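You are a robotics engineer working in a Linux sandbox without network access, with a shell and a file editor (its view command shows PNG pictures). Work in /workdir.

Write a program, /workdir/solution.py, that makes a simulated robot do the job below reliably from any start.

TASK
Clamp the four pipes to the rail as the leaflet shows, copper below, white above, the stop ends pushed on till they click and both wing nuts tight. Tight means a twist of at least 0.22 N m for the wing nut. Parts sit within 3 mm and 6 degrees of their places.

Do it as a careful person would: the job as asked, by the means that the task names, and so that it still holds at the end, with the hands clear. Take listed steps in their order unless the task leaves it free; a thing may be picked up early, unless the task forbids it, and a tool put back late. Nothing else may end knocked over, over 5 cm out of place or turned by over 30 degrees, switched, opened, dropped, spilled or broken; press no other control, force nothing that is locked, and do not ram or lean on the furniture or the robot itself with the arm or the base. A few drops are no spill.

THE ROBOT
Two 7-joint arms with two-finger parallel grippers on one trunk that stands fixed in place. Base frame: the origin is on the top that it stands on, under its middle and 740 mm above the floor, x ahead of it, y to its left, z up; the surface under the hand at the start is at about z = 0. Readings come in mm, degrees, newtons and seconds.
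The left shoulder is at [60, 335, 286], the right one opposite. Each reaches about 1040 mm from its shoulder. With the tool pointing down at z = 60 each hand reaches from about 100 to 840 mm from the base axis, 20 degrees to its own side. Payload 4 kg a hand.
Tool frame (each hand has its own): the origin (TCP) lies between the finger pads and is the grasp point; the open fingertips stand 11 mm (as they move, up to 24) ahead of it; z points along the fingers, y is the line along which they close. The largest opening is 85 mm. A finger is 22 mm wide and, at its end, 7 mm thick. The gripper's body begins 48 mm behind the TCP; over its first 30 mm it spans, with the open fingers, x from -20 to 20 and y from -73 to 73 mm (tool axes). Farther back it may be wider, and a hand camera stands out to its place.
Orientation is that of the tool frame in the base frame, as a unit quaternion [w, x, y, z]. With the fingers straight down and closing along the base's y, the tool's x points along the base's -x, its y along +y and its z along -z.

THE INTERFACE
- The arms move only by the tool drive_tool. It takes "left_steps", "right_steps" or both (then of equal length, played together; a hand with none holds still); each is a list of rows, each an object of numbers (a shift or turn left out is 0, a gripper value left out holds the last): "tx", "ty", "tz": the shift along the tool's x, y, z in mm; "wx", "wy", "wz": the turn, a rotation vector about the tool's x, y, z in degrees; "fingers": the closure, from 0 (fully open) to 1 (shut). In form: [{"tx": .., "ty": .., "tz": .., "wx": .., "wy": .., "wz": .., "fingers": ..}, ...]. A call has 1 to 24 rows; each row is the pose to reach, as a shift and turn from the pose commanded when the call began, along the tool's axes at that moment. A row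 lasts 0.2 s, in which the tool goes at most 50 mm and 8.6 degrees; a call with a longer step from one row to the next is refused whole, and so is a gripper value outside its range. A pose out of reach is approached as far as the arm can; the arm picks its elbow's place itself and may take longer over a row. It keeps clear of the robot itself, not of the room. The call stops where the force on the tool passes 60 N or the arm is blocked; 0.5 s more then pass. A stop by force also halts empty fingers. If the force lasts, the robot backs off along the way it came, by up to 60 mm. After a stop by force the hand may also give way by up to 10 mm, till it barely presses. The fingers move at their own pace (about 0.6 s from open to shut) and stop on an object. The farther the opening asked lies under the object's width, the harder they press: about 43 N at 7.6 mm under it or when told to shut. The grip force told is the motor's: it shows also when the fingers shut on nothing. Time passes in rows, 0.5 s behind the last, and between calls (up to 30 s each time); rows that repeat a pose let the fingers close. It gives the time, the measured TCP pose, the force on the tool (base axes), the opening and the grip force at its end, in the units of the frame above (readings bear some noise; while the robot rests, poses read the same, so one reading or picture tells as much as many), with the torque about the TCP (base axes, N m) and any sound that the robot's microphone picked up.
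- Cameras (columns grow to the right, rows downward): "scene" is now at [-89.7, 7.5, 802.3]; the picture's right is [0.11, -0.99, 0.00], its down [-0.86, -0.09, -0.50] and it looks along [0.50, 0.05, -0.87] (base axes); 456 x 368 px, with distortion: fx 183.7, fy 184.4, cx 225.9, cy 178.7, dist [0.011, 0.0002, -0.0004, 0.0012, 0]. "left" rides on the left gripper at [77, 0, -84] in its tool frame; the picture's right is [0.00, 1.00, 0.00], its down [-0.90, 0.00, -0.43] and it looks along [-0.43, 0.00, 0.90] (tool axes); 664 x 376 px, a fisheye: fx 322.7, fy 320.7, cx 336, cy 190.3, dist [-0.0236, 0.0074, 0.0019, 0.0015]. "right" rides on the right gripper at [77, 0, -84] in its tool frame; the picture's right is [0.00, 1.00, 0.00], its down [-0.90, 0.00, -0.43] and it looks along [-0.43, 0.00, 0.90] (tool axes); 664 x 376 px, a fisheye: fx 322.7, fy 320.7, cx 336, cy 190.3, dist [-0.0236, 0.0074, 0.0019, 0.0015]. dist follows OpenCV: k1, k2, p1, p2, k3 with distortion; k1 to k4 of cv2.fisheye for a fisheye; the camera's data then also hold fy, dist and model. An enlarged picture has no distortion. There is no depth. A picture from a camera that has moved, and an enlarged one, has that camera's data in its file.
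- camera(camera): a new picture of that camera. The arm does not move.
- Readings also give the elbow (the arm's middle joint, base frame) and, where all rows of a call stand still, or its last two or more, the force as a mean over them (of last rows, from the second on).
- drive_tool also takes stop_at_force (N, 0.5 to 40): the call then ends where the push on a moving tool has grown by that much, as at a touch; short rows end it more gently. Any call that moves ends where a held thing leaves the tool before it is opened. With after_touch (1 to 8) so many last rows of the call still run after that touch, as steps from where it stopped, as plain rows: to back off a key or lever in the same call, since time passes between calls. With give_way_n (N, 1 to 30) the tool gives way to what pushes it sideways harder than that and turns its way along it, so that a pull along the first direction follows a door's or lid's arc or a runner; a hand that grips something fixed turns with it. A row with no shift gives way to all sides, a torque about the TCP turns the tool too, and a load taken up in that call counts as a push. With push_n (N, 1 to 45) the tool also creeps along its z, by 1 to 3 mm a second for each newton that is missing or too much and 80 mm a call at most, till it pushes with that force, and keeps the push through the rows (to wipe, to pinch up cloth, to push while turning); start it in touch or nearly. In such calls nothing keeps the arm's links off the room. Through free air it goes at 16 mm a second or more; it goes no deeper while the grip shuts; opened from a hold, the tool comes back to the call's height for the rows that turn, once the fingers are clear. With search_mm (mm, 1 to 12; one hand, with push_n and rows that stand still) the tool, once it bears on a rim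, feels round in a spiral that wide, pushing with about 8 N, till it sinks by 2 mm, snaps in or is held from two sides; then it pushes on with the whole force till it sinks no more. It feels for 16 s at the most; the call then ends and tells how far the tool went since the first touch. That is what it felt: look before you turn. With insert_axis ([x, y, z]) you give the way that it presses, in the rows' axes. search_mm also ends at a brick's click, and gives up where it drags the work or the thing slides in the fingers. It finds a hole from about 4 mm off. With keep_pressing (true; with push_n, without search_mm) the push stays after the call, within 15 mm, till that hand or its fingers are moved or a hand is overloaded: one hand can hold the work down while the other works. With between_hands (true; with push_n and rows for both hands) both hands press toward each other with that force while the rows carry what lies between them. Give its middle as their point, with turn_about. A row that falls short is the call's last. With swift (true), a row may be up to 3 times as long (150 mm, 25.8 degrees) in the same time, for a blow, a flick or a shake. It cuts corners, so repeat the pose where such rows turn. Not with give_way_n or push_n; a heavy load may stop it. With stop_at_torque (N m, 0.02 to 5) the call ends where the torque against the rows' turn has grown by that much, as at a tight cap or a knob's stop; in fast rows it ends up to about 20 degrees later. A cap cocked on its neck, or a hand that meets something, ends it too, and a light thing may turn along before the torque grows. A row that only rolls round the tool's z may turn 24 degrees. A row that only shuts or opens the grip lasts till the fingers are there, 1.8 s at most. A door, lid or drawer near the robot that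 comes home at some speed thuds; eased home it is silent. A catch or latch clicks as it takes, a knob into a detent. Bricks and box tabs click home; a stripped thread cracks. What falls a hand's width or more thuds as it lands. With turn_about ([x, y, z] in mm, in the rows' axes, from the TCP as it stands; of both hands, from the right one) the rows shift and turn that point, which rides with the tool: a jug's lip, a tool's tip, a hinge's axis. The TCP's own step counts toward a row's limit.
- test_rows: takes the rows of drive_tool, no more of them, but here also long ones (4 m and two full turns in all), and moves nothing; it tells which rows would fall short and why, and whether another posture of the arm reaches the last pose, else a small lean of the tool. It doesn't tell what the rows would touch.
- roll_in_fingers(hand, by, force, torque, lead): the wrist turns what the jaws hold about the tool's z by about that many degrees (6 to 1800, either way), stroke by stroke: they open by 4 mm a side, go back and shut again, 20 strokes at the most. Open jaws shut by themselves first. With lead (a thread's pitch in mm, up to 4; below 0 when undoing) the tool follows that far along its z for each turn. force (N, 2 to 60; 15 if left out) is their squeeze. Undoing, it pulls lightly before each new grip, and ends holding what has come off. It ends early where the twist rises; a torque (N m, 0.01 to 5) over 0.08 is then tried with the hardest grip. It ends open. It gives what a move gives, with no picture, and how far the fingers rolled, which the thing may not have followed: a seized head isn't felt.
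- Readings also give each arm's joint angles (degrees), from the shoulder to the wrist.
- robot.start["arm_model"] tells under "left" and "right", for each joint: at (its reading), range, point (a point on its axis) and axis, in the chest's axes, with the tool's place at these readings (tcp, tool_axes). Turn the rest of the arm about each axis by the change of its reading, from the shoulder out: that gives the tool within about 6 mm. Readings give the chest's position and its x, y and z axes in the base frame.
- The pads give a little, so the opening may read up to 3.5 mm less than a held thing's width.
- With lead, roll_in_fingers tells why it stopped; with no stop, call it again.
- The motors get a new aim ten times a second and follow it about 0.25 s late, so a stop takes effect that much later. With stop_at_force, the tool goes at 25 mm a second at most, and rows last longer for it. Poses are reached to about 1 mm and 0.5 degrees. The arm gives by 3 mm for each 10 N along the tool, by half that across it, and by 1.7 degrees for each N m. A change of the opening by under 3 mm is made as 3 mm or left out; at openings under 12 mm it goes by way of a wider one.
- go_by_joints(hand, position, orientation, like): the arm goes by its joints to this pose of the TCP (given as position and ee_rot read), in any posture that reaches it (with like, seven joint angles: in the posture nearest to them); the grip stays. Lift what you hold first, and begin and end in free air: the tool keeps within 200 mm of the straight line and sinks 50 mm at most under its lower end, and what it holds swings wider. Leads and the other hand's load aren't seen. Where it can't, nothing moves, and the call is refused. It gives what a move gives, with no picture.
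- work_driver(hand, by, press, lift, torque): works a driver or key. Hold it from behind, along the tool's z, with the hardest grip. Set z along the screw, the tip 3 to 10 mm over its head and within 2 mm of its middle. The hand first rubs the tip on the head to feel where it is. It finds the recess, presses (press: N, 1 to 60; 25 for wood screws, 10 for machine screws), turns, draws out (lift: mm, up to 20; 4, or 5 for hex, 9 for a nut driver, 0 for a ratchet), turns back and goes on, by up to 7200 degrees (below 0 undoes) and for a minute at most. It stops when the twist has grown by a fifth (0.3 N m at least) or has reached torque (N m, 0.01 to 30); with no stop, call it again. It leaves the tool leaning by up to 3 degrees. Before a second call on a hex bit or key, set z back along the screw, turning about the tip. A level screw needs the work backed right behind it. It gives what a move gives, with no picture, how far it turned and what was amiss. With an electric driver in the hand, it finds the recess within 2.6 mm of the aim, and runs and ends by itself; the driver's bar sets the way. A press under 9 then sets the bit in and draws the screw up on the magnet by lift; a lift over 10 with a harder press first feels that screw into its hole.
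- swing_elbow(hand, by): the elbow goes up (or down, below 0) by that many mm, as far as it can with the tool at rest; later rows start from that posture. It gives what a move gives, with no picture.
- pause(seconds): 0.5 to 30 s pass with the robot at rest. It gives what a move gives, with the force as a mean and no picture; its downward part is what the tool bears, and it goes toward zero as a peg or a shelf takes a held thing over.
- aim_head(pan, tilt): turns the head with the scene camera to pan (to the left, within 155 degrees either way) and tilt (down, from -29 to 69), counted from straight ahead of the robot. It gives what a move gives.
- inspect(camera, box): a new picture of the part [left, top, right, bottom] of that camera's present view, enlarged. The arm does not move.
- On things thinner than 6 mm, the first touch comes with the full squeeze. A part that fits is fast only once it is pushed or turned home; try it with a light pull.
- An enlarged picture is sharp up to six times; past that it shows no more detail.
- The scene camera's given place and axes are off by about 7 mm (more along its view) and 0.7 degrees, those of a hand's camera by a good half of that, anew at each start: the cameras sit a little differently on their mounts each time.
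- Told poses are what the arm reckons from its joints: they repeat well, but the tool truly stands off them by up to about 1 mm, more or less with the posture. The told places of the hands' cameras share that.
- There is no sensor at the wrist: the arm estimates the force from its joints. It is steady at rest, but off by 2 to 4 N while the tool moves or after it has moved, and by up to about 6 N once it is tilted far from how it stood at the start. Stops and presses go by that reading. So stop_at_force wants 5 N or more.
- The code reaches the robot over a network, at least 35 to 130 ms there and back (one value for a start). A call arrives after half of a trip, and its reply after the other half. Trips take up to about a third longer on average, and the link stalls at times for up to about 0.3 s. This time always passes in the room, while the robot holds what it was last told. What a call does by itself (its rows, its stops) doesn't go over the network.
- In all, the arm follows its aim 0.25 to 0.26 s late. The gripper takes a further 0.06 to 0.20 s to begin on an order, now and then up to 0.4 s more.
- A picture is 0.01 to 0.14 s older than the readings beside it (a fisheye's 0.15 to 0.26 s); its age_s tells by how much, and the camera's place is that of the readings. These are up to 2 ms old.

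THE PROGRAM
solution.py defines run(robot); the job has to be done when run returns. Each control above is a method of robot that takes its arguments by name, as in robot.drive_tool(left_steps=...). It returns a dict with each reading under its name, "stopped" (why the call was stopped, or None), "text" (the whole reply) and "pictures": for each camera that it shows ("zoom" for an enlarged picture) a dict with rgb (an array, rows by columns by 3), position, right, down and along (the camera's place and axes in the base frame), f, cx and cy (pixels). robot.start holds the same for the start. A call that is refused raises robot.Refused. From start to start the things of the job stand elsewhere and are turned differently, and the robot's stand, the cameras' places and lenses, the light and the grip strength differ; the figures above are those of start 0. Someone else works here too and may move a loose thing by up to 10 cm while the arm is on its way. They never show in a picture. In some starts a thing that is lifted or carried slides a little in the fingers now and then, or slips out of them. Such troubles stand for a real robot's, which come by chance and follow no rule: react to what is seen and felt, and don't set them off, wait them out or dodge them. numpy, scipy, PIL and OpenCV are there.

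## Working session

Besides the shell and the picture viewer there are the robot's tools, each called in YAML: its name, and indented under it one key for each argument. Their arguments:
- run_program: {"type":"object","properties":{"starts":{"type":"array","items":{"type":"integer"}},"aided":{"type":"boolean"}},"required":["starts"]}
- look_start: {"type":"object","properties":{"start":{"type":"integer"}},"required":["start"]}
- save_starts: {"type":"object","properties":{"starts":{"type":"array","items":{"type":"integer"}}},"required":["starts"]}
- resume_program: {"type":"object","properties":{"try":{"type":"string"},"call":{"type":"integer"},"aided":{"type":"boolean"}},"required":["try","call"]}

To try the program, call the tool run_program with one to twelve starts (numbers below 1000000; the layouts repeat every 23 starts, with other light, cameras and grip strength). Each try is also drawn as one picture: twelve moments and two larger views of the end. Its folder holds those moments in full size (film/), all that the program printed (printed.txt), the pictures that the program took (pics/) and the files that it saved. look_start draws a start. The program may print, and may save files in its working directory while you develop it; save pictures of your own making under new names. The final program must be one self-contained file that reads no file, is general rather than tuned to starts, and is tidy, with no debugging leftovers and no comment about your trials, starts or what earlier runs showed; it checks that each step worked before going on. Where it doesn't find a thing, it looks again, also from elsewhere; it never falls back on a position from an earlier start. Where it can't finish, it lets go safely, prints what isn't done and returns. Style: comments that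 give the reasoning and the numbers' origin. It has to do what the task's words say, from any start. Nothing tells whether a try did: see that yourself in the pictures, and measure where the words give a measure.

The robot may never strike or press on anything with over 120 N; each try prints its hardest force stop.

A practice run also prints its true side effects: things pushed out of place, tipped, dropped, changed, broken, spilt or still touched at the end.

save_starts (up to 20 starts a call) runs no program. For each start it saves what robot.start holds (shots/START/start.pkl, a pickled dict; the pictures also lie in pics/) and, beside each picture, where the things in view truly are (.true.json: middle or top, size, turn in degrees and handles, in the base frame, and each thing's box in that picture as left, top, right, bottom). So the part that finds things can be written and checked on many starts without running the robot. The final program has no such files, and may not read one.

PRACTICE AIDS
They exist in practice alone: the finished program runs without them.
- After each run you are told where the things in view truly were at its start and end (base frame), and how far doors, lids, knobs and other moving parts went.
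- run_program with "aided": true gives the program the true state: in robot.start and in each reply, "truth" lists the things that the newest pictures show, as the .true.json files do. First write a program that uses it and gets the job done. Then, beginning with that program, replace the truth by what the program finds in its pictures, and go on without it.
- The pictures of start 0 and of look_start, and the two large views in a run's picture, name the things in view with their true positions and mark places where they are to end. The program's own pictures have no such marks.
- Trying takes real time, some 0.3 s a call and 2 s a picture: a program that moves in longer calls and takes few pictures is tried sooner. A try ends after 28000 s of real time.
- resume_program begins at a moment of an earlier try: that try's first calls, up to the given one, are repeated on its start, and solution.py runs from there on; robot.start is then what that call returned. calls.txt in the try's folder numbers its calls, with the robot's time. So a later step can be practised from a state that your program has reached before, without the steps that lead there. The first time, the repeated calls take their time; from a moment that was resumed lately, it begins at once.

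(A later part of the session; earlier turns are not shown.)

run_program:
  starts: [189,168,169,172,173,174,176]

```text
start 189: the program ran to its end; ended at 1668 s after 934 calls; force stops 0; side effects: none; picture: runs/048_start189/film.png
truly, at the start (base frame, mm): green clamp half middle [522.0, 95.0, 10.0], turned -42.0 degrees; black middle clamp middle [356.0, 82.0, 22.0], turned -47.0 degrees; green clamp half middle [162.0, 35.0, 10.0], turned 94.0 degrees; clamp cover plate middle [243.0, 219.0, 16.0], turned 112.0 degrees; green clamp half middle [296.0, 142.0, 10.0], turned 112.0 degrees; black middle clamp middle [372.0, 270.0, 22.0], turned -171.0 degrees; green clamp half middle [62.0, 120.0, 10.0], turned 154.0 degrees; clamp cover plate middle [218.0, 283.0, 16.0], turned 112.0 degrees; copper pipe length middle [675.0, -241.0, 25.0], turned 154.0 degrees; copper pipe length middle [729.0, -268.0, 25.0], turned 154.0 degrees; white pipe length middle [783.0, -295.0, 25.0], turned 154.0 degrees; white pipe length middle [837.0, -321.0, 25.0], turned 154.0 degrees; wing nut middle [606.0, -24.0, 9.0], turned 163.0 degrees; wing nut middle [335.0, -35.0, 9.0], turned 29.0 degrees; pipe stop end middle [491.0, -12.0, 14.0], turned 73.0 degrees; pipe stop end middle [267.0, -99.0, 14.0], turned 11.0 degrees
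truly, at the end (base frame, mm): green clamp half middle [512.0, -173.0, 32.0], turned -45.0 degrees; black middle clamp middle [513.0, -173.0, 64.0], turned -45.0 degrees; green clamp half middle [513.0, -173.0, 96.0], turned 135.0 degrees; clamp cover plate middle [513.0, -173.0, 108.0], turned -45.0 degrees; green clamp half middle [392.0, -53.0, 32.0], turned -45.0 degrees; black middle clamp middle [392.0, -52.0, 64.0], turned 135.0 degrees; green clamp half middle [392.0, -53.0, 96.0], turned 135.0 degrees; clamp cover plate middle [393.0, -52.0, 108.0], turned 135.0 degrees; copper pipe length middle [470.0, -95.0, 42.0], turned 45.0 degrees; copper pipe length middle [435.0, -131.0, 42.0], turned 45.0 degrees; white pipe length middle [470.0, -95.0, 86.0], turned 45.0 degrees; white pipe length middle [435.0, -130.0, 86.0], turned 45.0 degrees; wing nut middle [392.0, -53.0, 121.0], turned 54.0 degrees; wing nut middle [513.0, -173.0, 121.0], turned -119.0 degrees; pipe stop end middle [377.0, -2.0, 86.0], turned -132.0 degrees; pipe stop end middle [377.0, -2.0, 42.0], turned 45.0 degrees
 577.]
[792 1411s]   stroke 0.0 38.2 0.46 0.87 18 [-0.5  3.9 -0.2] [-0.28 -0.03  0.01] [ 314. -343.  621.]
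[799 1427s]   stroke 0.0 77.6 -0.14 0.24 17 [-1.  0.  1.] [-0.43  0.   -0.05] [ 256. -177.  625.]
[804 1436s]   stroke 141.97 157.3 -0.14 0.12 17 [-0.1  0.5  0.6] [-0.1  -0.02  0.04] [ 390. -455.  515.]
[805 1437s]      137.97 [-0.25 -0.01  0.42] 0.03
[806 1438s]      133.97 [-0.5   0.04  0.44] 0.03
[807 1439s]      129.97 [0.11 0.08 0.61] 0.03
SAVED 17 call 809 cpu 246 wall 1707
[813 1448s] examine wing nut 0.95 [ 0.84  0.12 -1.09  0.91 -5.7   8.01]
[813 1448s] pick right wing nut 7.53 [608.23 -18.35  25.3 ] [-107.22   15.  ] 52 False
[818 1457s]   short -0.63 [0.6 0.9 0.1]
[821 1460s] set down 2.82 [545.   70.    8.3] [-60. -60.]
[822 1460s]   leeway right 29.98
[835 1485s] in hand wing nut 0.95 [-2.1  -0.29  0.23  0.    2.28 -0.  ] 42
[837 1490s]   short 0.38 [-0.6 -0.4  0.6]
[842 1497s] examine wing nut 0.92 [  -0.79    1.82    0.     -0.02   -0.   -179.21]
[842 1497s] pick right wing nut 2.28 [546.59  68.8   27.18] [-149.6    0. ] 38 True
[847 1506s]   short -0.68 [ 0.  -0.2  1.3]
[853 1513s] in hand wing nut 0.86 [-0.52 -0.31  0.63 -0.   -0.71  0.  ] 18
[857 1520s]   touch [0. 0.] -0.27 144.8 [1.3 3.3 2.4]
[860 1526s]   pull 143.6 143.6 [-3.3  1.9 -6.8] [-0.31 -0.05  0.04]
[866 1537s]   stroke 0.0 92.3 5.73 5.96 18 [-0.3 -3.5  0.3] [-0.28  0.    0.15] [ 93.  23. 513.]
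[872 1548s]   stroke 0.0 94.7 5.23 5.35 18 [-0.5 -3.3  0. ] [-0.26  0.06  0.14] [ 95.  10. 532.]
[878 1559s]   stroke 0.0 97.0 4.43 4.74 18 [-2.6 -2.4  0.8] [-0.06  0.02  0.18] [ 98.  -5. 550.]
[884 1570s]   stroke 0.0 99.3 3.73 4.13 18 [-0.5 -3.3  1. ] [-0.39  0.05  0.04] [ 97.  -5. 551.]
[890 1580s]   stroke 0.0 99.7 3.33 3.5 18 [-4.4 -4.2  1.2] [-0.08 -0.11  0.1 ] [ 98.  -5. 551.]
[896 1591s]   stroke 0.0 100.0 2.93 2.88 18 [-3.  -1.4  0.6] [-0.41  0.16 -0.05] [ 98.  -5. 550.]
[902 1603s]   stroke 0.0 100.1 2.33 2.25 18 [-3.5 -4.7  0.5] [-0.06  0.01  0.04] [ 98.  -5. 550.]
[908 1615s]   stroke 0.0 100.2 1.13 1.63 18 [-3.3 -3.7 -0.5] [-0.21 -0.02  0.03] [ 99.  -4. 550.]
[914 1628s]   stroke 0.0 44.3 1.33 1.0 18 [-2.9  0.1  0. ] [-0.18  0.07  0.05] [ 232. -227.  656.]
[921 1645s]   stroke 0.0 69.1 0.53 0.38 18 [-3.9  1.4  0.4] [-0.23 -0.13  0.09] [ 170. -149.  649.]
[926 1654s]   stroke 104.89 124.0 0.53 0.18 17 [-1.1  0.6  0.2] [-0.2  -0.03  0.15] [ 384. -349.  553.]
[927 1655s]      100.89 [-0.12  0.08  0.62] 0.07
[928 1656s]      96.89 [-0.29  0.08  0.63] 0.07
[934 1668s] DONE

start 168: the program ran to its end; ended at 1525 s after 866 calls; force stops 0; side effects: none; picture: runs/048_start168/film.png
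truly, at the start (base frame, mm): green clamp half middle [310.0, -248.0, 10.0], turned -161.0 degrees; black middle clamp middle [240.0, -35.0, 22.0], turned 81.0 degrees; green clamp half middle [121.0, -2.0, 10.0], turned 157.0 degrees; clamp cover plate middle [262.0, 182.0, 16.0], turned 166.0 degrees; green clamp half middle [329.0, 96.0, 10.0], turned -68.0 degrees; black middle clamp middle [-26.0, 102.0, 22.0], turned -34.0 degrees; green clamp half middle [93.0, 83.0, 10.0], turned 126.0 degrees; clamp cover plate middle [196.0, 199.0, 16.0], turned 166.0 degrees; copper pipe length middle [629.0, -273.0, 25.0], turned 137.0 degrees; copper pipe length middle [672.0, -314.0, 25.0], turned 137.0 degrees; white pipe length middle [716.0, -355.0, 25.0], turned 137.0 degrees; white pipe length middle [759.0, -397.0, 25.0], turned 137.0 degrees; wing nut middle [463.0, -69.0, 9.0], turned -63.0 degrees; wing nut middle [180.0, -124.0, 9.0], turned -86.0 degrees; pipe stop end middle [485.0, -322.0, 14.0], turned -37.0 degrees; pipe stop end middle [568.0, -219.0, 14.0], turned -84.0 degrees
truly, at the end (base frame, mm): green clamp half middle [358.0, -89.0, 32.0], turned -45.0 degrees; black middle clamp middle [478.0, -209.0, 64.0], turned -45.0 degrees; green clamp half middle [357.0, -88.0, 96.0], turned 135.0 degrees; clamp cover plate middle [477.0, -209.0, 108.0], turned 135.0 degrees; green clamp half middle [478.0, -209.0, 32.0], turned -45.0 degrees; black middle clamp middle [357.0, -87.0, 64.0], turned -45.0 degrees; green clamp half middle [477.0, -209.0, 96.0], turned 135.0 degrees; clamp cover plate middle [357.0, -88.0, 108.0], turned 135.0 degrees; copper pipe length middle [435.0, -131.0, 42.0], turned 45.0 degrees; copper pipe length middle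 [399.0, -165.0, 42.0], turned 45.0 degrees; white pipe length middle [435.0, -130.0, 86.0], turned 45.0 degrees; white pipe length middle [399.0, -165.0, 86.0], turned 45.0 degrees; wing nut middle [477.0, -209.0, 121.0], turned 19.0 degrees; wing nut middle [357.0, -88.0, 121.0], turned 170.0 degrees; pipe stop end middle [342.0, -37.0, 86.0], turned 45.0 degrees; pipe stop end middle [341.0, -37.0, 42.0], turned -135.0 degrees
.]
[733 1292s]   stroke 0.0 43.0 0.76 1.01 18 [-0.2  1.2  0.7] [-0.23  0.12 -0.05] [ 272. -337.  649.]
[739 1305s]   stroke 0.0 36.7 0.76 0.42 18 [ 0.   3.  -0.2] [-0.12  0.02  0.15] [ 301. -405.  623.]
[744 1315s]   stroke 88.75 107.8 0.26 0.12 17 [ 0.2 -0.8  0.2] [-0.05  0.14  0.05] [ 370. -497.  516.]
[745 1316s]      84.75 [-0.28  0.26  0.47] 0.01
[746 1317s]      80.75 [-0.06  0.08  0.69] 0.01
SAVED 17 call 748 cpu 267 wall 1622
[755 1336s] examine wing nut 0.9 [-1.67 -0.52 -0.07 -3.55 12.52 14.66]
[755 1336s] pick left wing nut 7.75 [ 174.03 -125.15   25.49] [ 4.16 15.  ] 52 False
[761 1347s]   short -0.67 [0.1 0.2 0. ]
[764 1350s] set down 3.98 [440.   70.    8.3] [ 30. -60.]
[767 1356s] in hand wing nut 0.92 [-1.47  0.03 -0.27  0.    2.98 -0.  ] 42
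[769 1362s]   short -0.66 [-0.6  0.3 -1.7]
[774 1369s] examine wing nut 0.97 [  0.33   4.26  -0.     0.09   0.   178.69]
[774 1369s] pick left wing nut 2.13 [443.88  71.8   27.19] [-242.03    0.  ] 38 True
[778 1376s]   short 0.01 [-0.4  0.7  0.6]
[784 1383s] in hand wing nut 0.89 [-0.32  0.18 -0.14  0.   -0.59 -0.  ] 18
[788 1389s]   touch [0. 0.] -0.45 144.4 [ 1.3 -0.5  3.1]
[791 1396s]   pull 143.0 143.0 [-4.   3.5 -4.6] [-0.01  0.01  0.07]
[798 1407s]   stroke 0.0 103.4 5.25 5.53 18 [-2.6 -1.  -1. ] [-0.18  0.07  0.12] [423. 219. 468.]
[804 1417s]   stroke 0.0 103.4 4.75 4.9 18 [-2.2  0.8  0.6] [-0.06  0.21  0.05] [422. 219. 469.]
[810 1427s]   stroke 0.0 103.2 3.45 4.28 18 [-0.6 -0.6  0.7] [-0.12  0.47  0.03] [423. 219. 468.]
[816 1437s]   stroke 0.0 103.4 3.05 3.65 18 [-1.9  2.   0.7] [-0.67  0.1  -0.04] [423. 219. 468.]
[822 1446s]   stroke 0.0 103.7 3.15 3.03 18 [-2.5  3.1  1. ] [-0.19 -0.06 -0.03] [422. 219. 469.]
[828 1456s]   stroke 0.0 103.8 2.65 2.4 18 [-1.6  1.  -0.7] [-0.13 -0.11 -0.11] [421. 219. 471.]
[834 1466s]   stroke 0.0 103.3 1.15 1.78 18 [-2.6  0.4 -0.5] [-0.42  0.02  0.07] [422. 219. 469.]
[840 1478s]   stroke 0.0 52.8 1.15 1.15 18 [0.  4.1 1.1] [-0.29 -0.03  0.02] [195. 117. 623.]
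[846 1490s]   stroke 0.0 26.1 0.15 0.54 18 [-0.2  0.8  0.5] [0.04 0.03 0.1 ] [ 82.  12. 561.]
[852 1504s]   stroke 0.0 22.9 -0.45 -0.08 18 [-1.5  2.2 -1.2] [-0.2   0.04 -0.05] [ 67. -10. 534.]
[857 1512s]   stroke 144.48 157.9 0.05 -0.2 16 [ 2.9 -0.7 -0.1] [ 0.11  0.16 -0.23] [ 46. -66. 429.]
[858 1513s]      140.48 [-0.28  0.14  0.39] 0.01
[859 1514s]      136.48 [-0.26  0.37  0.45] 0.01
[860 1515s]      132.48 [-0.24 -0.15  0.48] 0.01
[861 1516s]      128.48 [-0.4   0.29  0.56] 0.01
[866 1525s] DONE

start 169: the program ran to its end; ended at 1552 s after 886 calls; force stops 0; side effects: none; picture: runs/048_start169/film.png
truly, at the start (base frame, mm): green clamp half middle [187.0, 349.0, 10.0], turned -64.0 degrees; black middle clamp middle [374.0, -298.0, 22.0], turned 157.0 degrees; green clamp half middle [181.0, -82.0, 10.0], turned 147.0 degrees; clamp cover plate middle [307.0, 149.0, 16.0], turned 112.0 degrees; green clamp half middle [116.0, 204.0, 10.0], turned -47.0 degrees; black middle clamp middle [320.0, 15.0, 22.0], turned -83.0 degrees; green clamp half middle [161.0, 9.0, 10.0], turned 121.0 degrees; clamp cover plate middle [282.0, 212.0, 16.0], turned 112.0 degrees; copper pipe length middle [685.0, -233.0, 25.0], turned 110.0 degrees; copper pipe length middle [706.0, -289.0, 25.0], turned 110.0 degrees; white pipe length middle [727.0, -345.0, 25.0], turned 110.0 degrees; white pipe length middle [748.0, -402.0, 25.0], turned 110.0 degrees; wing nut middle [541.0, -23.0, 9.0], turned 84.0 degrees; wing nut middle [500.0, -117.0, 9.0], turned -65.0 degrees; pipe stop end middle [566.0, -174.0, 14.0], turned -49.0 degrees; pipe stop end middle [513.0, -252.0, 14.0], turned -143.0 degrees
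truly, at the end (base frame, mm): green clamp half middle [357.0, -89.0, 32.0], turned -45.0 degrees; black middle clamp middle [357.0, -88.0, 64.0], turned 135.0 degrees; green clamp half middle [477.0, -209.0, 96.0], turned 135.0 degrees; clamp cover plate middle [477.0, -209.0, 108.0], turned 135.0 degrees; green clamp half middle [477.0, -208.0, 32.0], turned 135.0 degrees; black middle clamp middle [477.0, -208.0, 64.0], turned -45.0 degrees; green clamp half middle [357.0, -88.0, 96.0], turned 135.0 degrees; clamp cover plate middle [357.0, -88.0, 108.0], turned 135.0 degrees; copper pipe length middle [435.0, -130.0, 42.0], turned 45.0 degrees; copper pipe length middle [400.0, -166.0, 42.0], turned 45.0 degrees; white pipe length middle [435.0, -131.0, 86.0], turned 45.0 degrees; white pipe length middle [400.0, -166.0, 86.0], turned 45.0 degrees; wing nut middle [357.0, -88.0, 121.0], turned -92.0 degrees; wing nut middle [477.0, -209.0, 121.0], turned -6.0 degrees; pipe stop end middle [306.0, -73.0, 86.0], turned -135.0 degrees; pipe stop end middle [306.0, -73.0, 42.0], turned -135.0 degrees
15] 0.02
[763 1347s]      81.9 [-0.54  0.11  0.26] 0.02
[764 1348s]      77.9 [-0.43  0.1   0.05] 0.02
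[765 1349s]      73.9 [-0.08  0.08 -0.07] 0.02
[766 1350s]      69.9 [ 0.1   0.   -0.06] 0.02
[767 1351s]      65.9 [-0.07 -0.21  0.09] 0.02
[768 1352s]      61.9 [0.12 0.01 0.29] 0.02
[769 1353s]      57.9 [-0.2   0.    0.26] 0.02
[770 1354s]      53.9 [ 0.08 -0.26  0.57] 0.02
[771 1355s]      49.9 [-0.06 -0.3   0.59] 0.02
SAVED 17 call 773 cpu 263 wall 1692
[777 1363s] examine wing nut 0.93 [-1.46  0.02  0.21  0.02  1.59 -0.99]
[777 1363s] pick right wing nut 7.3 [547.63 -24.26  25.08] [-185.54   15.  ] 52 False
[782 1371s]   short -0.77 [-0.5  1.2 -1.1]
[785 1374s] set down 2.66 [510.   35.    8.3] [-240.  -60.]
[788 1382s] in hand wing nut 0.92 [-0.42 -0.16 -0.43 -0.   -0.92  0.  ] 42
[790 1387s]   short -0.42 [-0.5 -0.8 -1.9]
[795 1394s] examine wing nut 0.96 [  0.37   3.8    0.    -0.     0.   178.06]
[795 1394s] pick right wing nut 2.27 [508.42  38.48  27.18] [-151.98    0.  ] 38 True
[799 1401s]   short -0.48 [ 0.7  1.8 -2.1]
[805 1406s] in hand wing nut 0.89 [ 0.06 -0.19  0.69  0.   -0.7  -0.  ] 18
[809 1414s]   touch [0. 0.] -0.31 145.2 [-0.4  0.6  0.9]
[812 1421s]   pull 144.1 144.1 [ -0.4   0.5 -11.8] [ 0.08 -0.22 -0.07]
[819 1432s]   stroke 0.0 103.8 5.29 5.96 18 [-0.4 -4.  -0.9] [-0.06 -0.28  0.  ] [ 74. -24. 575.]
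[825 1443s]   stroke 0.0 104.0 4.49 5.34 18 [ 1.3 -3.2 -1.3] [-0.08  0.14 -0.04] [ 74. -24. 575.]
[831 1453s]   stroke 0.0 104.0 4.19 4.71 18 [ 0.2 -2.4 -0.7] [ 0.24 -0.05 -0.01] [ 74. -24. 575.]
[837 1463s]   stroke 0.0 104.2 3.49 4.09 18 [ 2.3 -3.9 -1.4] [-0.15  0.16  0.11] [ 75. -24. 575.]
[843 1474s]   stroke 0.0 104.5 3.39 3.46 18 [-1.3 -1.1 -0.3] [ 0.18 -0.08 -0.08] [ 75. -25. 575.]
[849 1484s]   stroke 0.0 104.4 2.49 2.84 18 [-0.2 -1.4  0.3] [-0.14 -0.13  0.03] [ 75. -23. 574.]
[855 1494s]   stroke 0.0 104.6 2.29 2.21 18 [ 2.  -3.3 -1.6] [ 0.07  0.26 -0.02] [ 75. -24. 575.]
[861 1504s]   stroke 0.0 104.9 1.39 1.59 18 [-0.2 -3.  -2. ] [-0.01 -0.1  -0.06] [ 76. -23. 573.]
[867 1516s]   stroke 0.0 47.3 0.59 0.96 18 [ 0.  -0.8 -0.2] [-0.07 -0.12  0.06] [ 201. -244.  673.]
[872 1527s]   stroke 0.0 30.3 0.29 0.43 18 [-0.7 -1.7 -1.1] [-0.11 -0.33  0.11] [ 350. -369.  588.]
[877 1537s]   stroke 125.3 143.4 -0.21 0.26 17 [ 0.7  0.4 -0.1] [-0.05  0.13 -0.04] [ 447. -390.  440.]
[878 1538s]      121.3 [-0.17  0.1   0.36] -0.0
[879 1539s]      117.3 [0.07 0.16 0.55] -0.0
[880 1540s]      113.3 [-0.06  0.13  0.56] -0.0
[886 1552s] DONE

start 172: the program ran to its end; ended at 1433 s after 868 calls; force stops 0; side effects: none; picture: runs/048_start172/film.png
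truly, at the start (base frame, mm): green clamp half middle [386.0, 163.0, 10.0], turned -99.0 degrees; black middle clamp middle [322.0, -248.0, 22.0], turned -125.0 degrees; green clamp half middle [135.0, -5.0, 10.0], turned 126.0 degrees; clamp cover plate middle [303.0, 217.0, 16.0], turned 128.0 degrees; green clamp half middle [199.0, -119.0, 10.0], turned -176.0 degrees; black middle clamp middle [29.0, 186.0, 22.0], turned 99.0 degrees; green clamp half middle [136.0, 131.0, 10.0], turned 112.0 degrees; clamp cover plate middle [261.0, 271.0, 16.0], turned 128.0 degrees; copper pipe length middle [656.0, -261.0, 25.0], turned 123.0 degrees; copper pipe length middle [688.0, -311.0, 25.0], turned 123.0 degrees; white pipe length middle [721.0, -361.0, 25.0], turned 123.0 degrees; white pipe length middle [754.0, -411.0, 25.0], turned 123.0 degrees; wing nut middle [464.0, 118.0, 9.0], turned 95.0 degrees; wing nut middle [476.0, 8.0, 9.0], turned 109.0 degrees; pipe stop end middle [660.0, -123.0, 14.0], turned -3.0 degrees; pipe stop end middle [369.0, 65.0, 14.0], turned -137.0 degrees
truly, at the end (base frame, mm): green clamp half middle [478.0, -209.0, 32.0], turned -45.0 degrees; black middle clamp middle [478.0, -208.0, 64.0], turned -45.0 degrees; green clamp half middle [477.0, -208.0, 96.0], turned 135.0 degrees; clamp cover plate middle [357.0, -89.0, 108.0], turned 135.0 degrees; green clamp half middle [358.0, -88.0, 32.0], turned 135.0 degrees; black middle clamp middle [357.0, -88.0, 64.0], turned 135.0 degrees; green clamp half middle [358.0, -89.0, 96.0], turned 135.0 degrees; clamp cover plate middle [478.0, -208.0, 108.0], turned -45.0 degrees; copper pipe length middle [435.0, -131.0, 42.0], turned 45.0 degrees; copper pipe length middle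 [400.0, -166.0, 42.0], turned 45.0 degrees; white pipe length middle [435.0, -130.0, 86.0], turned 45.0 degrees; white pipe length middle [400.0, -166.0, 86.0], turned 45.0 degrees; wing nut middle [357.0, -88.0, 121.0], turned -96.0 degrees; wing nut middle [477.0, -209.0, 121.0], turned 25.0 degrees; pipe stop end middle [306.0, -72.0, 86.0], turned -135.0 degrees; pipe stop end middle [341.0, -37.0, 86.0], turned 45.0 degrees
 -349.  646.]
[740 1212s]   stroke 0.0 32.8 0.46 0.72 18 [-3.7  0.8  0. ] [-0.2  -0.54  0.04] [ 318. -433.  602.]
[746 1224s]   stroke 0.0 25.8 -0.04 0.11 18 [-1.4 -0.5  1. ] [ 0.04 -0.31  0.06] [ 353. -481.  547.]
[751 1234s]   stroke 94.85 112.9 -0.24 -0.18 17 [-2.3  0.7  0.7] [ 0.07 -0.38  0.15] [ 392. -511.  470.]
[752 1235s]      90.85 [-0.22 -0.5   0.56] 0.07
[753 1236s]      86.85 [-0.33 -0.23  0.48] 0.07
[754 1237s]      82.85 [-0.03 -0.55  0.62] 0.07
SAVED 17 call 756 cpu 173 wall 1486
[760 1245s] examine wing nut 0.95 [ 1.26  0.15 -0.1   0.6  -4.96  7.03]
[760 1245s] pick right wing nut 7.31 [471.41 119.57  25.05] [-174.18   15.  ] 52 False
[765 1254s]   short -0.55 [-0.9  1.2  3.2]
[768 1258s] set down 2.6 [440.   70.    8.3] [-210.  -60.]
[771 1264s] in hand wing nut 0.96 [-1.25 -0.38 -0.34 -0.   -0.13  0.  ] 42
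[773 1269s]   short 0.26 [-2.2  0.6 -1.3]
[778 1276s] examine wing nut 0.97 [  -0.25    1.47   -0.      0.     -0.   -179.88]
[778 1276s] pick right wing nut 2.17 [438.61  70.52  27.18] [-119.82    0.  ] 38 True
[782 1283s]   short 0.32 [-1.4  0.7  0.6]
[788 1288s] in hand wing nut 0.94 [-0.13 -0.33  0.02  0.   -0.99  0.  ] 18
[792 1296s]   touch [0. 0.] -0.81 144.4 [-0.5 -1.4  2. ]
[795 1302s]   pull 143.5 143.5 [ -4.9   2.8 -10.5] [ 0.04 -0.36  0.23]
[802 1313s]   stroke 0.0 108.2 5.39 5.67 18 [-0.9 -1.8  0. ] [-0.14 -0.26  0.03] [ 69.   9. 536.]
[808 1323s]   stroke 0.0 108.5 5.19 5.04 18 [-5.1  1.9  0.4] [-0.33 -0.2   0.12] [ 69.   9. 536.]
[814 1333s]   stroke 0.0 108.4 4.59 4.42 18 [-4.7  0.1  1.6] [-0.1  -0.14  0.08] [ 70.   9. 535.]
[820 1344s]   stroke 0.0 108.6 3.39 3.79 18 [-4.7 -1.3  0.5] [-0.05 -0.17  0.21] [ 71.  10. 535.]
[826 1354s]   stroke 0.0 108.4 3.39 3.17 18 [-4.8 -1.9  1.6] [ 0.02 -0.15  0.04] [ 70.  10. 534.]
[832 1365s]   stroke 0.0 108.7 2.89 2.54 18 [-3.1  1.4 -0.2] [-0.27 -0.43  0.1 ] [ 70.   9. 535.]
[838 1375s]   stroke 0.0 108.6 1.79 1.92 18 [-0.6 -3.9 -0.2] [-0.13 -0.17  0.1 ] [ 70.  11. 533.]
[844 1387s]   stroke 0.0 50.8 0.99 1.29 18 [-4.   2.1  0.2] [-0.2  -0.24  0.09] [ 188. -229.  674.]
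[849 1398s]   stroke 0.0 31.0 0.89 0.76 18 [-5.4 -1.8  0.9] [ 0.15 -0.49  0.09] [ 342. -366.  597.]
[855 1410s]   stroke 0.0 30.1 0.09 0.16 18 [-4.5 -0.7  1.6] [ 0.16 -0.3   0.2 ] [ 381. -384.  552.]
[860 1419s]   stroke 116.88 136.1 -0.31 -0.06 17 [-1.2  1.8  0.8] [-0.32 -0.08  0.14] [ 443. -391.  449.]
[861 1420s]      112.88 [-0.3  -0.18  0.71] 0.09
[862 1421s]      108.88 [ 0.04 -0.51  0.72] 0.09
[868 1433s] DONE

start 173: the program ran to its end; ended at 1428 s after 842 calls; force stops 0; side effects: none; picture: runs/048_start173/film.png
truly, at the start (base frame, mm): green clamp half middle [458.0, 67.0, 10.0], turned 14.0 degrees; black middle clamp middle [399.0, 139.0, 22.0], turned -54.0 degrees; green clamp half middle [227.0, 65.0, 10.0], turned 109.0 degrees; clamp cover plate middle [264.0, 263.0, 16.0], turned 132.0 degrees; green clamp half middle [299.0, 175.0, 10.0], turned 125.0 degrees; black middle clamp middle [196.0, -51.0, 22.0], turned 76.0 degrees; green clamp half middle [98.0, 72.0, 10.0], turned 160.0 degrees; clamp cover plate middle [218.0, 314.0, 16.0], turned 132.0 degrees; copper pipe length middle [580.0, -217.0, 25.0], turned 145.0 degrees; copper pipe length middle [629.0, -252.0, 25.0], turned 145.0 degrees; white pipe length middle [678.0, -286.0, 25.0], turned 145.0 degrees; white pipe length middle [727.0, -321.0, 25.0], turned 145.0 degrees; wing nut middle [504.0, 150.0, 9.0], turned -65.0 degrees; wing nut middle [327.0, 304.0, 9.0], turned -40.0 degrees; pipe stop end middle [638.0, -8.0, 14.0], turned -30.0 degrees; pipe stop end middle [605.0, -58.0, 14.0], turned 22.0 degrees
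truly, at the end (base frame, mm): green clamp half middle [478.0, -138.0, 32.0], turned 135.0 degrees; black middle clamp middle [478.0, -137.0, 64.0], turned -45.0 degrees; green clamp half middle [358.0, -17.0, 96.0], turned 135.0 degrees; clamp cover plate middle [478.0, -137.0, 108.0], turned -45.0 degrees; green clamp half middle [358.0, -18.0, 32.0], turned 135.0 degrees; black middle clamp middle [358.0, -17.0, 64.0], turned 135.0 degrees; green clamp half middle [478.0, -137.0, 96.0], turned 135.0 degrees; clamp cover plate middle [358.0, -18.0, 108.0], turned 135.0 degrees; copper pipe length middle [436.0, -60.0, 42.0], turned 45.0 degrees; copper pipe length middle [400.0, -95.0, 42.0], turned 45.0 degrees; white pipe length middle [436.0, -60.0, 86.0], turned 45.0 degrees; white pipe length middle [399.0, -94.0, 86.0], turned 45.0 degrees; wing nut middle [357.0, -18.0, 121.0], turned 60.0 degrees; wing nut middle [477.0, -138.0, 121.0], turned 52.0 degrees; pipe stop end middle [343.0, 33.0, 86.0], turned -135.0 degrees; pipe stop end middle [306.0, -2.0, 42.0], turned 45.0 degrees
4 1.44 18 [-0.6 -2.2  1.6] [-0.1   0.6  -0.03] [206. -88. 598.]
[711 1181s]   stroke 0.0 38.6 0.74 0.82 18 [-0.7  1.5  1.4] [ 0.01  0.11 -0.02] [ 308. -334.  626.]
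[718 1197s]   stroke 0.0 81.0 0.34 0.19 18 [0.2 0.9 1.9] [-0.36  0.46  0.04] [ 228. -169.  636.]
[723 1206s]   stroke 121.14 138.9 -0.26 0.0 17 [ 0.2 -0.9  1.5] [ 0.08  0.3  -0.07] [ 386. -426.  534.]
[724 1207s]      117.14 [0.11 0.48 0.45] -0.03
[725 1208s]      113.14 [0.09 0.26 0.57] -0.03
SAVED 17 call 727 cpu 172 wall 1497
[732 1219s] examine wing nut 0.92 [  8.08   4.18   6.56  10.16 -53.88  25.01]
[732 1219s] pick right wing nut 8.23 [498.86 147.11  25.03] [25.01 15.  ] 52 False
[738 1243s]   short 0.85 [0.3 1.5 0.7]
[741 1246s] set down 3.04 [405.  210.    8.3] [-60. -60.]
[745 1254s] in hand wing nut 0.95 [-0.8  -0.23  0.65 -0.   -3.17  0.  ] 42
[747 1259s]   short 1.0 [ 2.1 -0.9  3.1]
[753 1268s] examine wing nut 0.95 [ -0.21   1.76   0.     0.02  -0.   179.43]
[753 1268s] pick right wing nut 2.17 [406.07 208.59  27.18] [-150.3    0. ] 38 True
[757 1274s]   short 0.32 [0.2 1.2 0.8]
[763 1280s] in hand wing nut 0.85 [-0.47 -0.26  0.01 -0.   -0.76 -0.  ] 18
[767 1287s]   touch [0. 0.] -0.51 144.4 [-0.3 -2.7  4. ]
[770 1294s]   pull 142.9 143.0 [ 2.5  0.7 -7.4] [-0.04  0.37 -0.02]
[776 1304s]   stroke 0.0 84.5 5.19 5.47 16 [ 1.1 -5.9  1.2] [-0.02  0.41  0.02] [ 58.  -3. 550.]
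[781 1314s]   stroke 0.0 95.1 4.89 4.89 16 [ 0.1 -5.5  1.1] [-0.09  0.36 -0.01] [ 68. -24. 575.]
[787 1324s]   stroke 0.0 97.0 4.19 4.28 16 [-0.4 -6.1  2.2] [0.02 0.32 0.1 ] [ 76. -38. 589.]
[793 1335s]   stroke 0.0 99.8 3.69 3.67 16 [-3.1 -1.9  1.3] [ 0.14  0.46 -0.05] [ 78. -41. 591.]
[799 1346s]   stroke 0.0 100.0 3.19 3.05 16 [-1.6 -4.5  0.7] [-0.08  0.34 -0.04] [ 78. -40. 590.]
[805 1356s]   stroke 0.0 101.0 1.99 2.42 16 [-2.4 -0.1  0.9] [0.03 0.35 0.01] [ 79. -40. 590.]
[811 1366s]   stroke 0.0 101.0 1.89 1.8 16 [-3.3 -3.6  1.1] [-0.02  0.38  0.11] [ 78. -40. 590.]
[817 1379s]   stroke 0.0 44.1 1.39 1.17 16 [-2.4  1.1  1.8] [-0.24  0.21 -0.11] [ 244. -230.  651.]
[822 1390s]   stroke 0.0 34.5 0.89 0.59 16 [-1.   0.1  1.2] [-0.02  0.38 -0.04] [ 323. -286.  611.]
[828 1403s]   stroke 0.0 27.1 -0.11 -0.02 16 [-3.4 -0.6  1.9] [0.08 0.13 0.07] [ 381. -313.  558.]
[833 1412s]   stroke 98.85 116.2 0.39 -0.29 17 [-0.2  0.4  1.5] [ 0.04  0.24 -0.08] [ 450. -319.  444.]
[834 1413s]      94.85 [-0.15  0.38  0.32] 0.0
[835 1414s]      90.85 [0.15 0.3  0.56] 0.0
[836 1415s]      86.85 [0.09 0.19 0.63] 0.0
[842 1428s] DONE

start 174: the program ran to its end; ended at 1407 s after 826 calls; force stops 0; side effects: none; picture: runs/048_start174/film.png
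truly, at the start (base frame, mm): green clamp half middle [470.0, 121.0, 10.0], turned -161.0 degrees; black middle clamp middle [327.0, 295.0, 22.0], turned -155.0 degrees; green clamp half middle [132.0, 87.0, 10.0], turned 139.0 degrees; clamp cover plate middle [221.0, 226.0, 16.0], turned 107.0 degrees; green clamp half middle [355.0, 178.0, 10.0], turned 165.0 degrees; black middle clamp middle [193.0, 32.0, 22.0], turned 4.0 degrees; green clamp half middle [49.0, 183.0, 10.0], turned 154.0 degrees; clamp cover plate middle [200.0, 291.0, 16.0], turned 107.0 degrees; copper pipe length middle [589.0, -214.0, 25.0], turned 133.0 degrees; copper pipe length middle [630.0, -258.0, 25.0], turned 133.0 degrees; white pipe length middle [670.0, -302.0, 25.0], turned 133.0 degrees; white pipe length middle [711.0, -346.0, 25.0], turned 133.0 degrees; wing nut middle [598.0, -59.0, 9.0], turned -76.0 degrees; wing nut middle [570.0, 63.0, 9.0], turned -62.0 degrees; pipe stop end middle [512.0, 25.0, 14.0], turned 39.0 degrees; pipe stop end middle [359.0, -224.0, 14.0], turned -28.0 degrees
truly, at the end (base frame, mm): green clamp half middle [478.0, -138.0, 32.0], turned -45.0 degrees; black middle clamp middle [478.0, -138.0, 64.0], turned -45.0 degrees; green clamp half middle [477.0, -138.0, 96.0], turned 135.0 degrees; clamp cover plate middle [477.0, -137.0, 108.0], turned -46.0 degrees; green clamp half middle [357.0, -18.0, 32.0], turned 135.0 degrees; black middle clamp middle [358.0, -17.0, 64.0], turned -45.0 degrees; green clamp half middle [358.0, -18.0, 96.0], turned -45.0 degrees; clamp cover plate middle [358.0, -18.0, 108.0], turned 135.0 degrees; copper pipe length middle [436.0, -60.0, 42.0], turned 45.0 degrees; copper pipe length middle [399.0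, -95.0, 42.0], turned 45.0 degrees; white pipe length middle [435.0, -59.0, 86.0], turned 45.0 degrees; white pipe length middle [400.0, -95.0, 86.0], turned 45.0 degrees; wing nut middle [357.0, -18.0, 121.0], turned 173.0 degrees; wing nut middle [477.0, -138.0, 121.0], turned 158.0 degrees; pipe stop end middle [342.0, 33.0, 42.0], turned -135.0 degrees; pipe stop end middle [342.0, 34.0, 86.0], turned 45.0 degrees
] [-0.16  0.47  0.01] [413. 171. 452.]
[697 1182s]   stroke 0.0 25.2 1.18 1.31 18 [-1.9  2.2  1.3] [-0.01  0.15  0.07] [235.  40. 536.]
[703 1194s]   stroke 0.0 20.1 0.58 0.7 18 [1.8 1.5 1.3] [-0.04  0.38  0.21] [201.  -1. 505.]
[708 1203s]   stroke 147.47 160.8 1.18 0.59 17 [0.8 1.2 0.4] [-0.13  0.16 -0.03] [180. -39. 449.]
[709 1204s]      143.47 [0.02 0.14 0.48] 0.06
[710 1205s]      139.47 [-0.06  0.67  0.42] 0.06
[711 1206s]      135.47 [-0.13  0.29  0.58] 0.06
[712 1207s]      131.47 [0.01 0.28 0.78] 0.06
SAVED 17 call 714 cpu 171 wall 1474
[718 1216s] examine wing nut 0.93 [-0.18 -0.01  1.74  0.01  0.09  1.23]
[718 1216s] pick left wing nut 10.18 [594.93 -58.73  24.86] [14.96  0.  ] 52 False
[724 1229s]   short -0.68 [0.8 1.2 0.2]
[727 1233s] set down 2.8 [615.     0.     8.31] [ 60. -60.]
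[730 1237s] in hand wing nut 0.74 [-2.3   0.3   1.8  -0.    1.59  0.  ] 42
[732 1243s]   short -3.68 [-0.4  1.1  3.5]
[737 1250s] examine wing nut 0.95 [  -1.87   13.75    0.     -0.14    0.01 -178.6 ]
[737 1250s] pick left wing nut 2.17 [619.59  13.09  27.19] [-205.66    0.  ] 38 True
[741 1263s]   short 0.01 [2.  3.3 3.1]
[747 1270s] in hand wing nut 0.92 [-0.56 -0.03  0.72  0.   -0.33  0.  ] 18
[751 1276s]   touch [0. 0.] 0.04 144.7 [0.9 2.9 2.8]
[754 1283s]   pull 143.4 143.5 [ 0.7 -0.2 -6.5] [-0.22  0.18 -0.03]
[761 1294s]   stroke 0.0 103.2 5.54 6.12 18 [-2.7 -1.3  2.1] [0.22 0.09 0.12] [431. 287. 480.]
[767 1304s]   stroke 0.0 103.3 4.94 5.49 18 [-1.2 -2.3  0.3] [ 0.16  0.23 -0.02] [431. 288. 480.]
[773 1314s]   stroke 0.0 103.5 5.04 4.87 18 [-1.   2.2 -0.6] [-0.14  0.26  0.14] [430. 287. 482.]
[779 1324s]   stroke 0.0 103.2 4.44 4.24 18 [-2.   0.7  2.6] [0.07 0.26 0.17] [430. 287. 481.]
[785 1333s]   stroke 0.0 103.2 3.74 3.62 18 [-2.7  0.9  0.3] [-0.26  0.16  0.16] [431. 287. 481.]
[791 1343s]   stroke 0.0 103.5 3.54 2.99 18 [0.9 3.2 1.4] [-0.06  0.25  0.12] [430. 287. 482.]
[797 1353s]   stroke 0.0 103.1 2.34 2.37 18 [-4.1  1.5  0.7] [-0.15 -0.07  0.13] [431. 287. 481.]
[803 1363s]   stroke 0.0 103.4 1.54 1.74 18 [-2.3  1.5 -0.2] [-0.21  0.09  0.02] [431. 287. 480.]
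[809 1376s]   stroke 0.0 49.9 1.24 1.12 18 [ 1.3  0.9 -0.2] [0.15 0.16 0.02] [203. 170. 648.]
[814 1387s]   stroke 0.0 30.7 0.94 0.55 18 [-0.4  1.8  0.7] [ 0.12 -0.09  0.15] [ 90.  51. 599.]
[819 1396s]   stroke 128.77 142.9 0.44 0.39 17 [2.6 2.6 0.8] [0.04 0.19 0.07] [ 45. -60. 444.]
[820 1397s]      124.77 [0.17 0.23 0.64] 0.09
[821 1398s]      120.77 [0.16 0.22 0.57] 0.09
[826 1407s] DONE

start 176: the program ran to its end; ended at 1382 s after 809 calls; force stops 0; side effects: none; picture: runs/048_start176/film.png
truly, at the start (base frame, mm): green clamp half middle [351.0, -195.0, 10.0], turned 143.0 degrees; black middle clamp middle [286.0, 317.0, 22.0], turned -11.0 degrees; green clamp half middle [132.0, 113.0, 10.0], turned 124.0 degrees; clamp cover plate middle [222.0, 217.0, 16.0], turned 130.0 degrees; green clamp half middle [293.0, 83.0, 10.0], turned -148.0 degrees; black middle clamp middle [184.0, 5.0, 22.0], turned 157.0 degrees; green clamp half middle [74.0, 180.0, 10.0], turned 149.0 degrees; clamp cover plate middle [178.0, 269.0, 16.0], turned 130.0 degrees; copper pipe length middle [636.0, -188.0, 25.0], turned 123.0 degrees; copper pipe length middle [669.0, -238.0, 25.0], turned 123.0 degrees; white pipe length middle [702.0, -289.0, 25.0], turned 123.0 degrees; white pipe length middle [735.0, -339.0, 25.0], turned 123.0 degrees; wing nut middle [496.0, 49.0, 9.0], turned -80.0 degrees; wing nut middle [533.0, -11.0, 9.0], turned -128.0 degrees; pipe stop end middle [610.0, -6.0, 14.0], turned 10.0 degrees; pipe stop end middle [437.0, 108.0, 14.0], turned 66.0 degrees
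truly, at the end (base frame, mm): green clamp half middle [477.0, -138.0, 32.0], turned 135.0 degrees; black middle clamp middle [477.0, -138.0, 64.0], turned -45.0 degrees; green clamp half middle [477.0, -138.0, 96.0], turned 135.0 degrees; clamp cover plate middle [477.0, -138.0, 108.0], turned 135.0 degrees; green clamp half middle [357.0, -18.0, 32.0], turned 135.0 degrees; black middle clamp middle [357.0, -17.0, 64.0], turned 135.0 degrees; green clamp half middle [358.0, -18.0, 96.0], turned -46.0 degrees; clamp cover plate middle [358.0, -18.0, 108.0], turned 135.0 degrees; copper pipe length middle [435.0, -60.0, 42.0], turned 45.0 degrees; copper pipe length middle [399.0, -95.0, 42.0], turned 45.0 degrees; white pipe length middle [435.0, -60.0, 86.0], turned 45.0 degrees; white pipe length middle [400.0, -96.0, 86.0], turned 45.0 degrees; wing nut middle [357.0, -18.0, 121.0], turned 148.0 degrees; wing nut middle [477.0, -138.0, 121.0], turned 32.0 degrees; pipe stop end middle [342.0, 34.0, 86.0], turned -135.0 degrees; pipe stop end middle [342.0, 33.0, 42.0], turned 45.0 degrees
8.2 1.74 1.38 18 [ 5.  -2.7  1. ] [0.13 0.2  0.11] [201. -66. 582.]
[678 1149s]   stroke 0.0 40.2 0.94 0.75 18 [5.4 0.  0.3] [0.31 0.48 0.09] [ 295. -312.  634.]
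[684 1162s]   stroke 0.0 31.3 0.44 0.16 18 [1.3 2.6 0.7] [0.2  0.26 0.11] [ 338. -377.  598.]
[690 1175s]   stroke 102.38 172.6 0.44 -0.11 17 [ 1.9 -0.5  0. ] [0.22 0.23 0.01] [ 252. -230.  647.]
[691 1176s]      98.38 [-0.25  0.1   0.38] 0.06
[692 1177s]      94.38 [0.11 0.12 0.62] 0.06
[693 1178s]      90.38 [-0.15  0.25  0.71] 0.06
SAVED 17 call 695 cpu 159 wall 1458
[700 1189s] examine wing nut 0.91 [  5.34  -0.36   3.37  -2.03 -25.7    0.32]
[700 1189s] pick left wing nut 8.59 [493.02  48.93  24.11] [10.74  0.  ] 52 False
[706 1204s]   short -0.17 [-1.2 -1.3 -0.5]
[709 1207s] set down 2.69 [580.    35.     8.31] [ 60. -60.]
[713 1214s] in hand wing nut 0.8 [-1.77  0.33  0.93 -0.    2.61  0.  ] 42
[715 1219s]   short -0.22 [-1.3 -1.6 -0.1]
[720 1226s] examine wing nut 0.97 [  0.57   4.78   0.    -0.1    0.   175.87]
[720 1226s] pick left wing nut 2.11 [582.77  38.94  27.19] [-212.4    0. ] 38 True
[724 1233s]   short -0.09 [-1.  -0.8  0.7]
[730 1240s] in hand wing nut 0.95 [-0.27  0.29 -0.48  0.    0.3  -0.  ] 18
[735 1250s]   touch [0. 0.] -0.26 144.4 [-1.  -1.   2.2]
[738 1256s]   pull 143.1 143.2 [-0.7 -1.  -6.1] [ 0.16  0.04 -0.02]
[744 1266s]   stroke 0.0 84.1 5.24 5.9 18 [ 0.8 -0.8 -1.2] [-0.1  -0.04  0.02] [352. 269. 582.]
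[749 1275s]   stroke 0.0 93.7 4.44 5.32 18 [-1.5 -1.6 -1.2] [ 0.19 -0.04  0.  ] [332. 259. 599.]
[755 1286s]   stroke 0.0 95.9 4.14 4.7 18 [-0.8  0.  -1.2] [-0.06 -0.13  0.13] [330. 258. 601.]
[761 1296s]   stroke 0.0 96.9 3.64 4.08 18 [ 0.5 -1.8  0.2] [ 0.15 -0.14  0.12] [330. 258. 601.]
[767 1306s]   stroke 0.0 96.9 2.94 3.46 18 [-0.2  0.6  0.2] [-0.05  0.07  0.09] [330. 257. 600.]
[773 1316s]   stroke 0.0 97.5 2.04 2.83 18 [ 1.2 -1.2 -1. ] [-0.09 -0.07 -0.03] [331. 257. 600.]
[779 1326s]   stroke 0.0 97.5 1.84 2.21 18 [-3.1 -1.1 -1.2] [ 0.1  -0.37  0.03] [332. 258. 599.]
[785 1336s]   stroke 0.0 97.9 0.84 1.58 18 [ 1.6 -1.9 -0.6] [ 0.   -0.21  0.21] [333. 257. 598.]
[791 1348s]   stroke 0.0 38.0 0.64 0.96 18 [ 2.4  0.  -0.2] [-0.24 -0.22  0.17] [125.  93. 628.]
[797 1361s]   stroke 0.0 29.9 -0.16 0.35 18 [ 2.3 -1.3 -0.2] [ 0.03 -0.17  0.07] [ 82.  37. 588.]
[802 1371s]   stroke 103.77 119.1 -0.06 0.1 17 [ 0.9 -0.5 -0.3] [-0.01  0.14  0.19] [ 45. -56. 454.]
[803 1372s]      99.77 [0.09 0.09 0.57] 0.07
[804 1373s]      95.77 [ 0.13 -0.1   0.53] 0.07
[809 1382s] DONE
```

```bash
cd /workdir; for r in runs/048_*; do echo == $r; grep 'LW\|SETBACK\|!!' $r/printed.txt | grep -v snap | cut -c1-170 | head -14; echo snaps $(grep -c '!!.*snap' $r/printed.txt); done; cat final.py
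```

```text
== runs/048_start168
[183 382s] SETBACK the right hand closed to 0 mm instead of 30
snaps 4
== runs/048_start169
snaps 4
== runs/048_start172
[196 353s] SETBACK the left hand closed to 0 mm instead of 30
snaps 4
== runs/048_start173
[302 521s] SETBACK the right hand closed to 0 mm instead of 30
snaps 4
== runs/048_start174
snaps 4
== runs/048_start176
[64 137s] SETBACK the left hand closed to 0 mm instead of 30
snaps 4
== runs/048_start189
[102 214s] SETBACK the right hand closed to 0 mm instead of 30
   !! 396 drive_tool None stopped in row 4 (right hand): the held thing left the tool; the commanded pose is now the measured one
[396 742s] SETBACK the white pipe slipped out of the right hand
   LW 434 drive_tool 21.7 [ 456. -404.  409.] [ 455. -408.  410.]
   LW 435 drive_tool 17.8 [ 459. -401.  399.] [ 457. -408.  401.]
   LW 436 drive_tool 10.2 [ 465. -401.  378.] [ 463. -409.  378.]
   LW 437 drive_tool 10.2 [ 465. -401.  378.] [ 463. -409.  378.]
   LW 438 drive_tool 20.6 [ 456. -404.  406.] [ 456. -407.  406.]
snaps 4
# final.py : build solution.py without the logging
import glob,re,ast,collections
text=''.join(open(f).read() for f in sorted(glob.glob('/workdir/src/*.py')))
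text=''.join(l for l in text.splitlines(True) if not re.match(r'\s*(log|keep_sighting)\(',l))
open('/workdir/solution.py','w').write(text)
tree=ast.parse(text)
for i,l in enumerate(text.splitlines(),1):
    if len(l)>120 or l!=l.rstrip(): print('LONG',i,l)
used=collections.Counter(n.id for n in ast.walk(tree) if isinstance(n,ast.Name) and isinstance(n.ctx,ast.Load))
used+=collections.Counter(n.attr for n in ast.walk(tree) if isinstance(n,ast.Attribute) and isinstance(n.ctx,ast.Load))
for n in ast.walk(tree):
    name=n.name if isinstance(n,(ast.FunctionDef,ast.ClassDef)) else n.id if isinstance(n,ast.Name) and isinstance(n.ctx,ast.Store) else n.attr if isinstance(n,ast.Attribute) and isinstance(n.ctx,ast.Store) else (n.asname or n.name) if isinstance(n,ast.alias) else n.arg if isinstance(n,ast.arg) else None
    if name and not used[name] and name not in('_','run','__init__'): print('UNUSED',name,getattr(n,'lineno',''))
for f in ast.walk(tree):
    if isinstance(f,ast.FunctionDef):
        ld={n.id for n in ast.walk(f) if isinstance(n,ast.Name) and isinstance(n.ctx,ast.Load)}
        for n in ast.walk(f):
            nm=n.id if isinstance(n,ast.Name) and isinstance(n.ctx,ast.Store) else n.arg if isinstance(n,ast.arg) else None
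            if nm and nm not in ld and nm not in('_','self'): print('LOCAL',f.name,nm)
import builtins
defined={n.id for n in ast.walk(tree) if isinstance(n,ast.Name) and isinstance(n.ctx,ast.Store)}|{n.name for n in ast.walk(tree) if isinstance(n,(ast.FunctionDef,ast.ClassDef))}|{n.asname or n.name for n in ast.walk(tree) if isinstance(n,ast.alias)}|{n.arg for n in ast.walk(tree) if isinstance(n,ast.arg)}|set(dir(builtins))|{n.name for n in ast.walk(tree) if isinstance(n,ast.ExceptHandler)}
print('UNDEFINED',{n.id for n in ast.walk(tree) if isinstance(n,ast.Name)}-defined, len(text.splitlines()),'lines')
```

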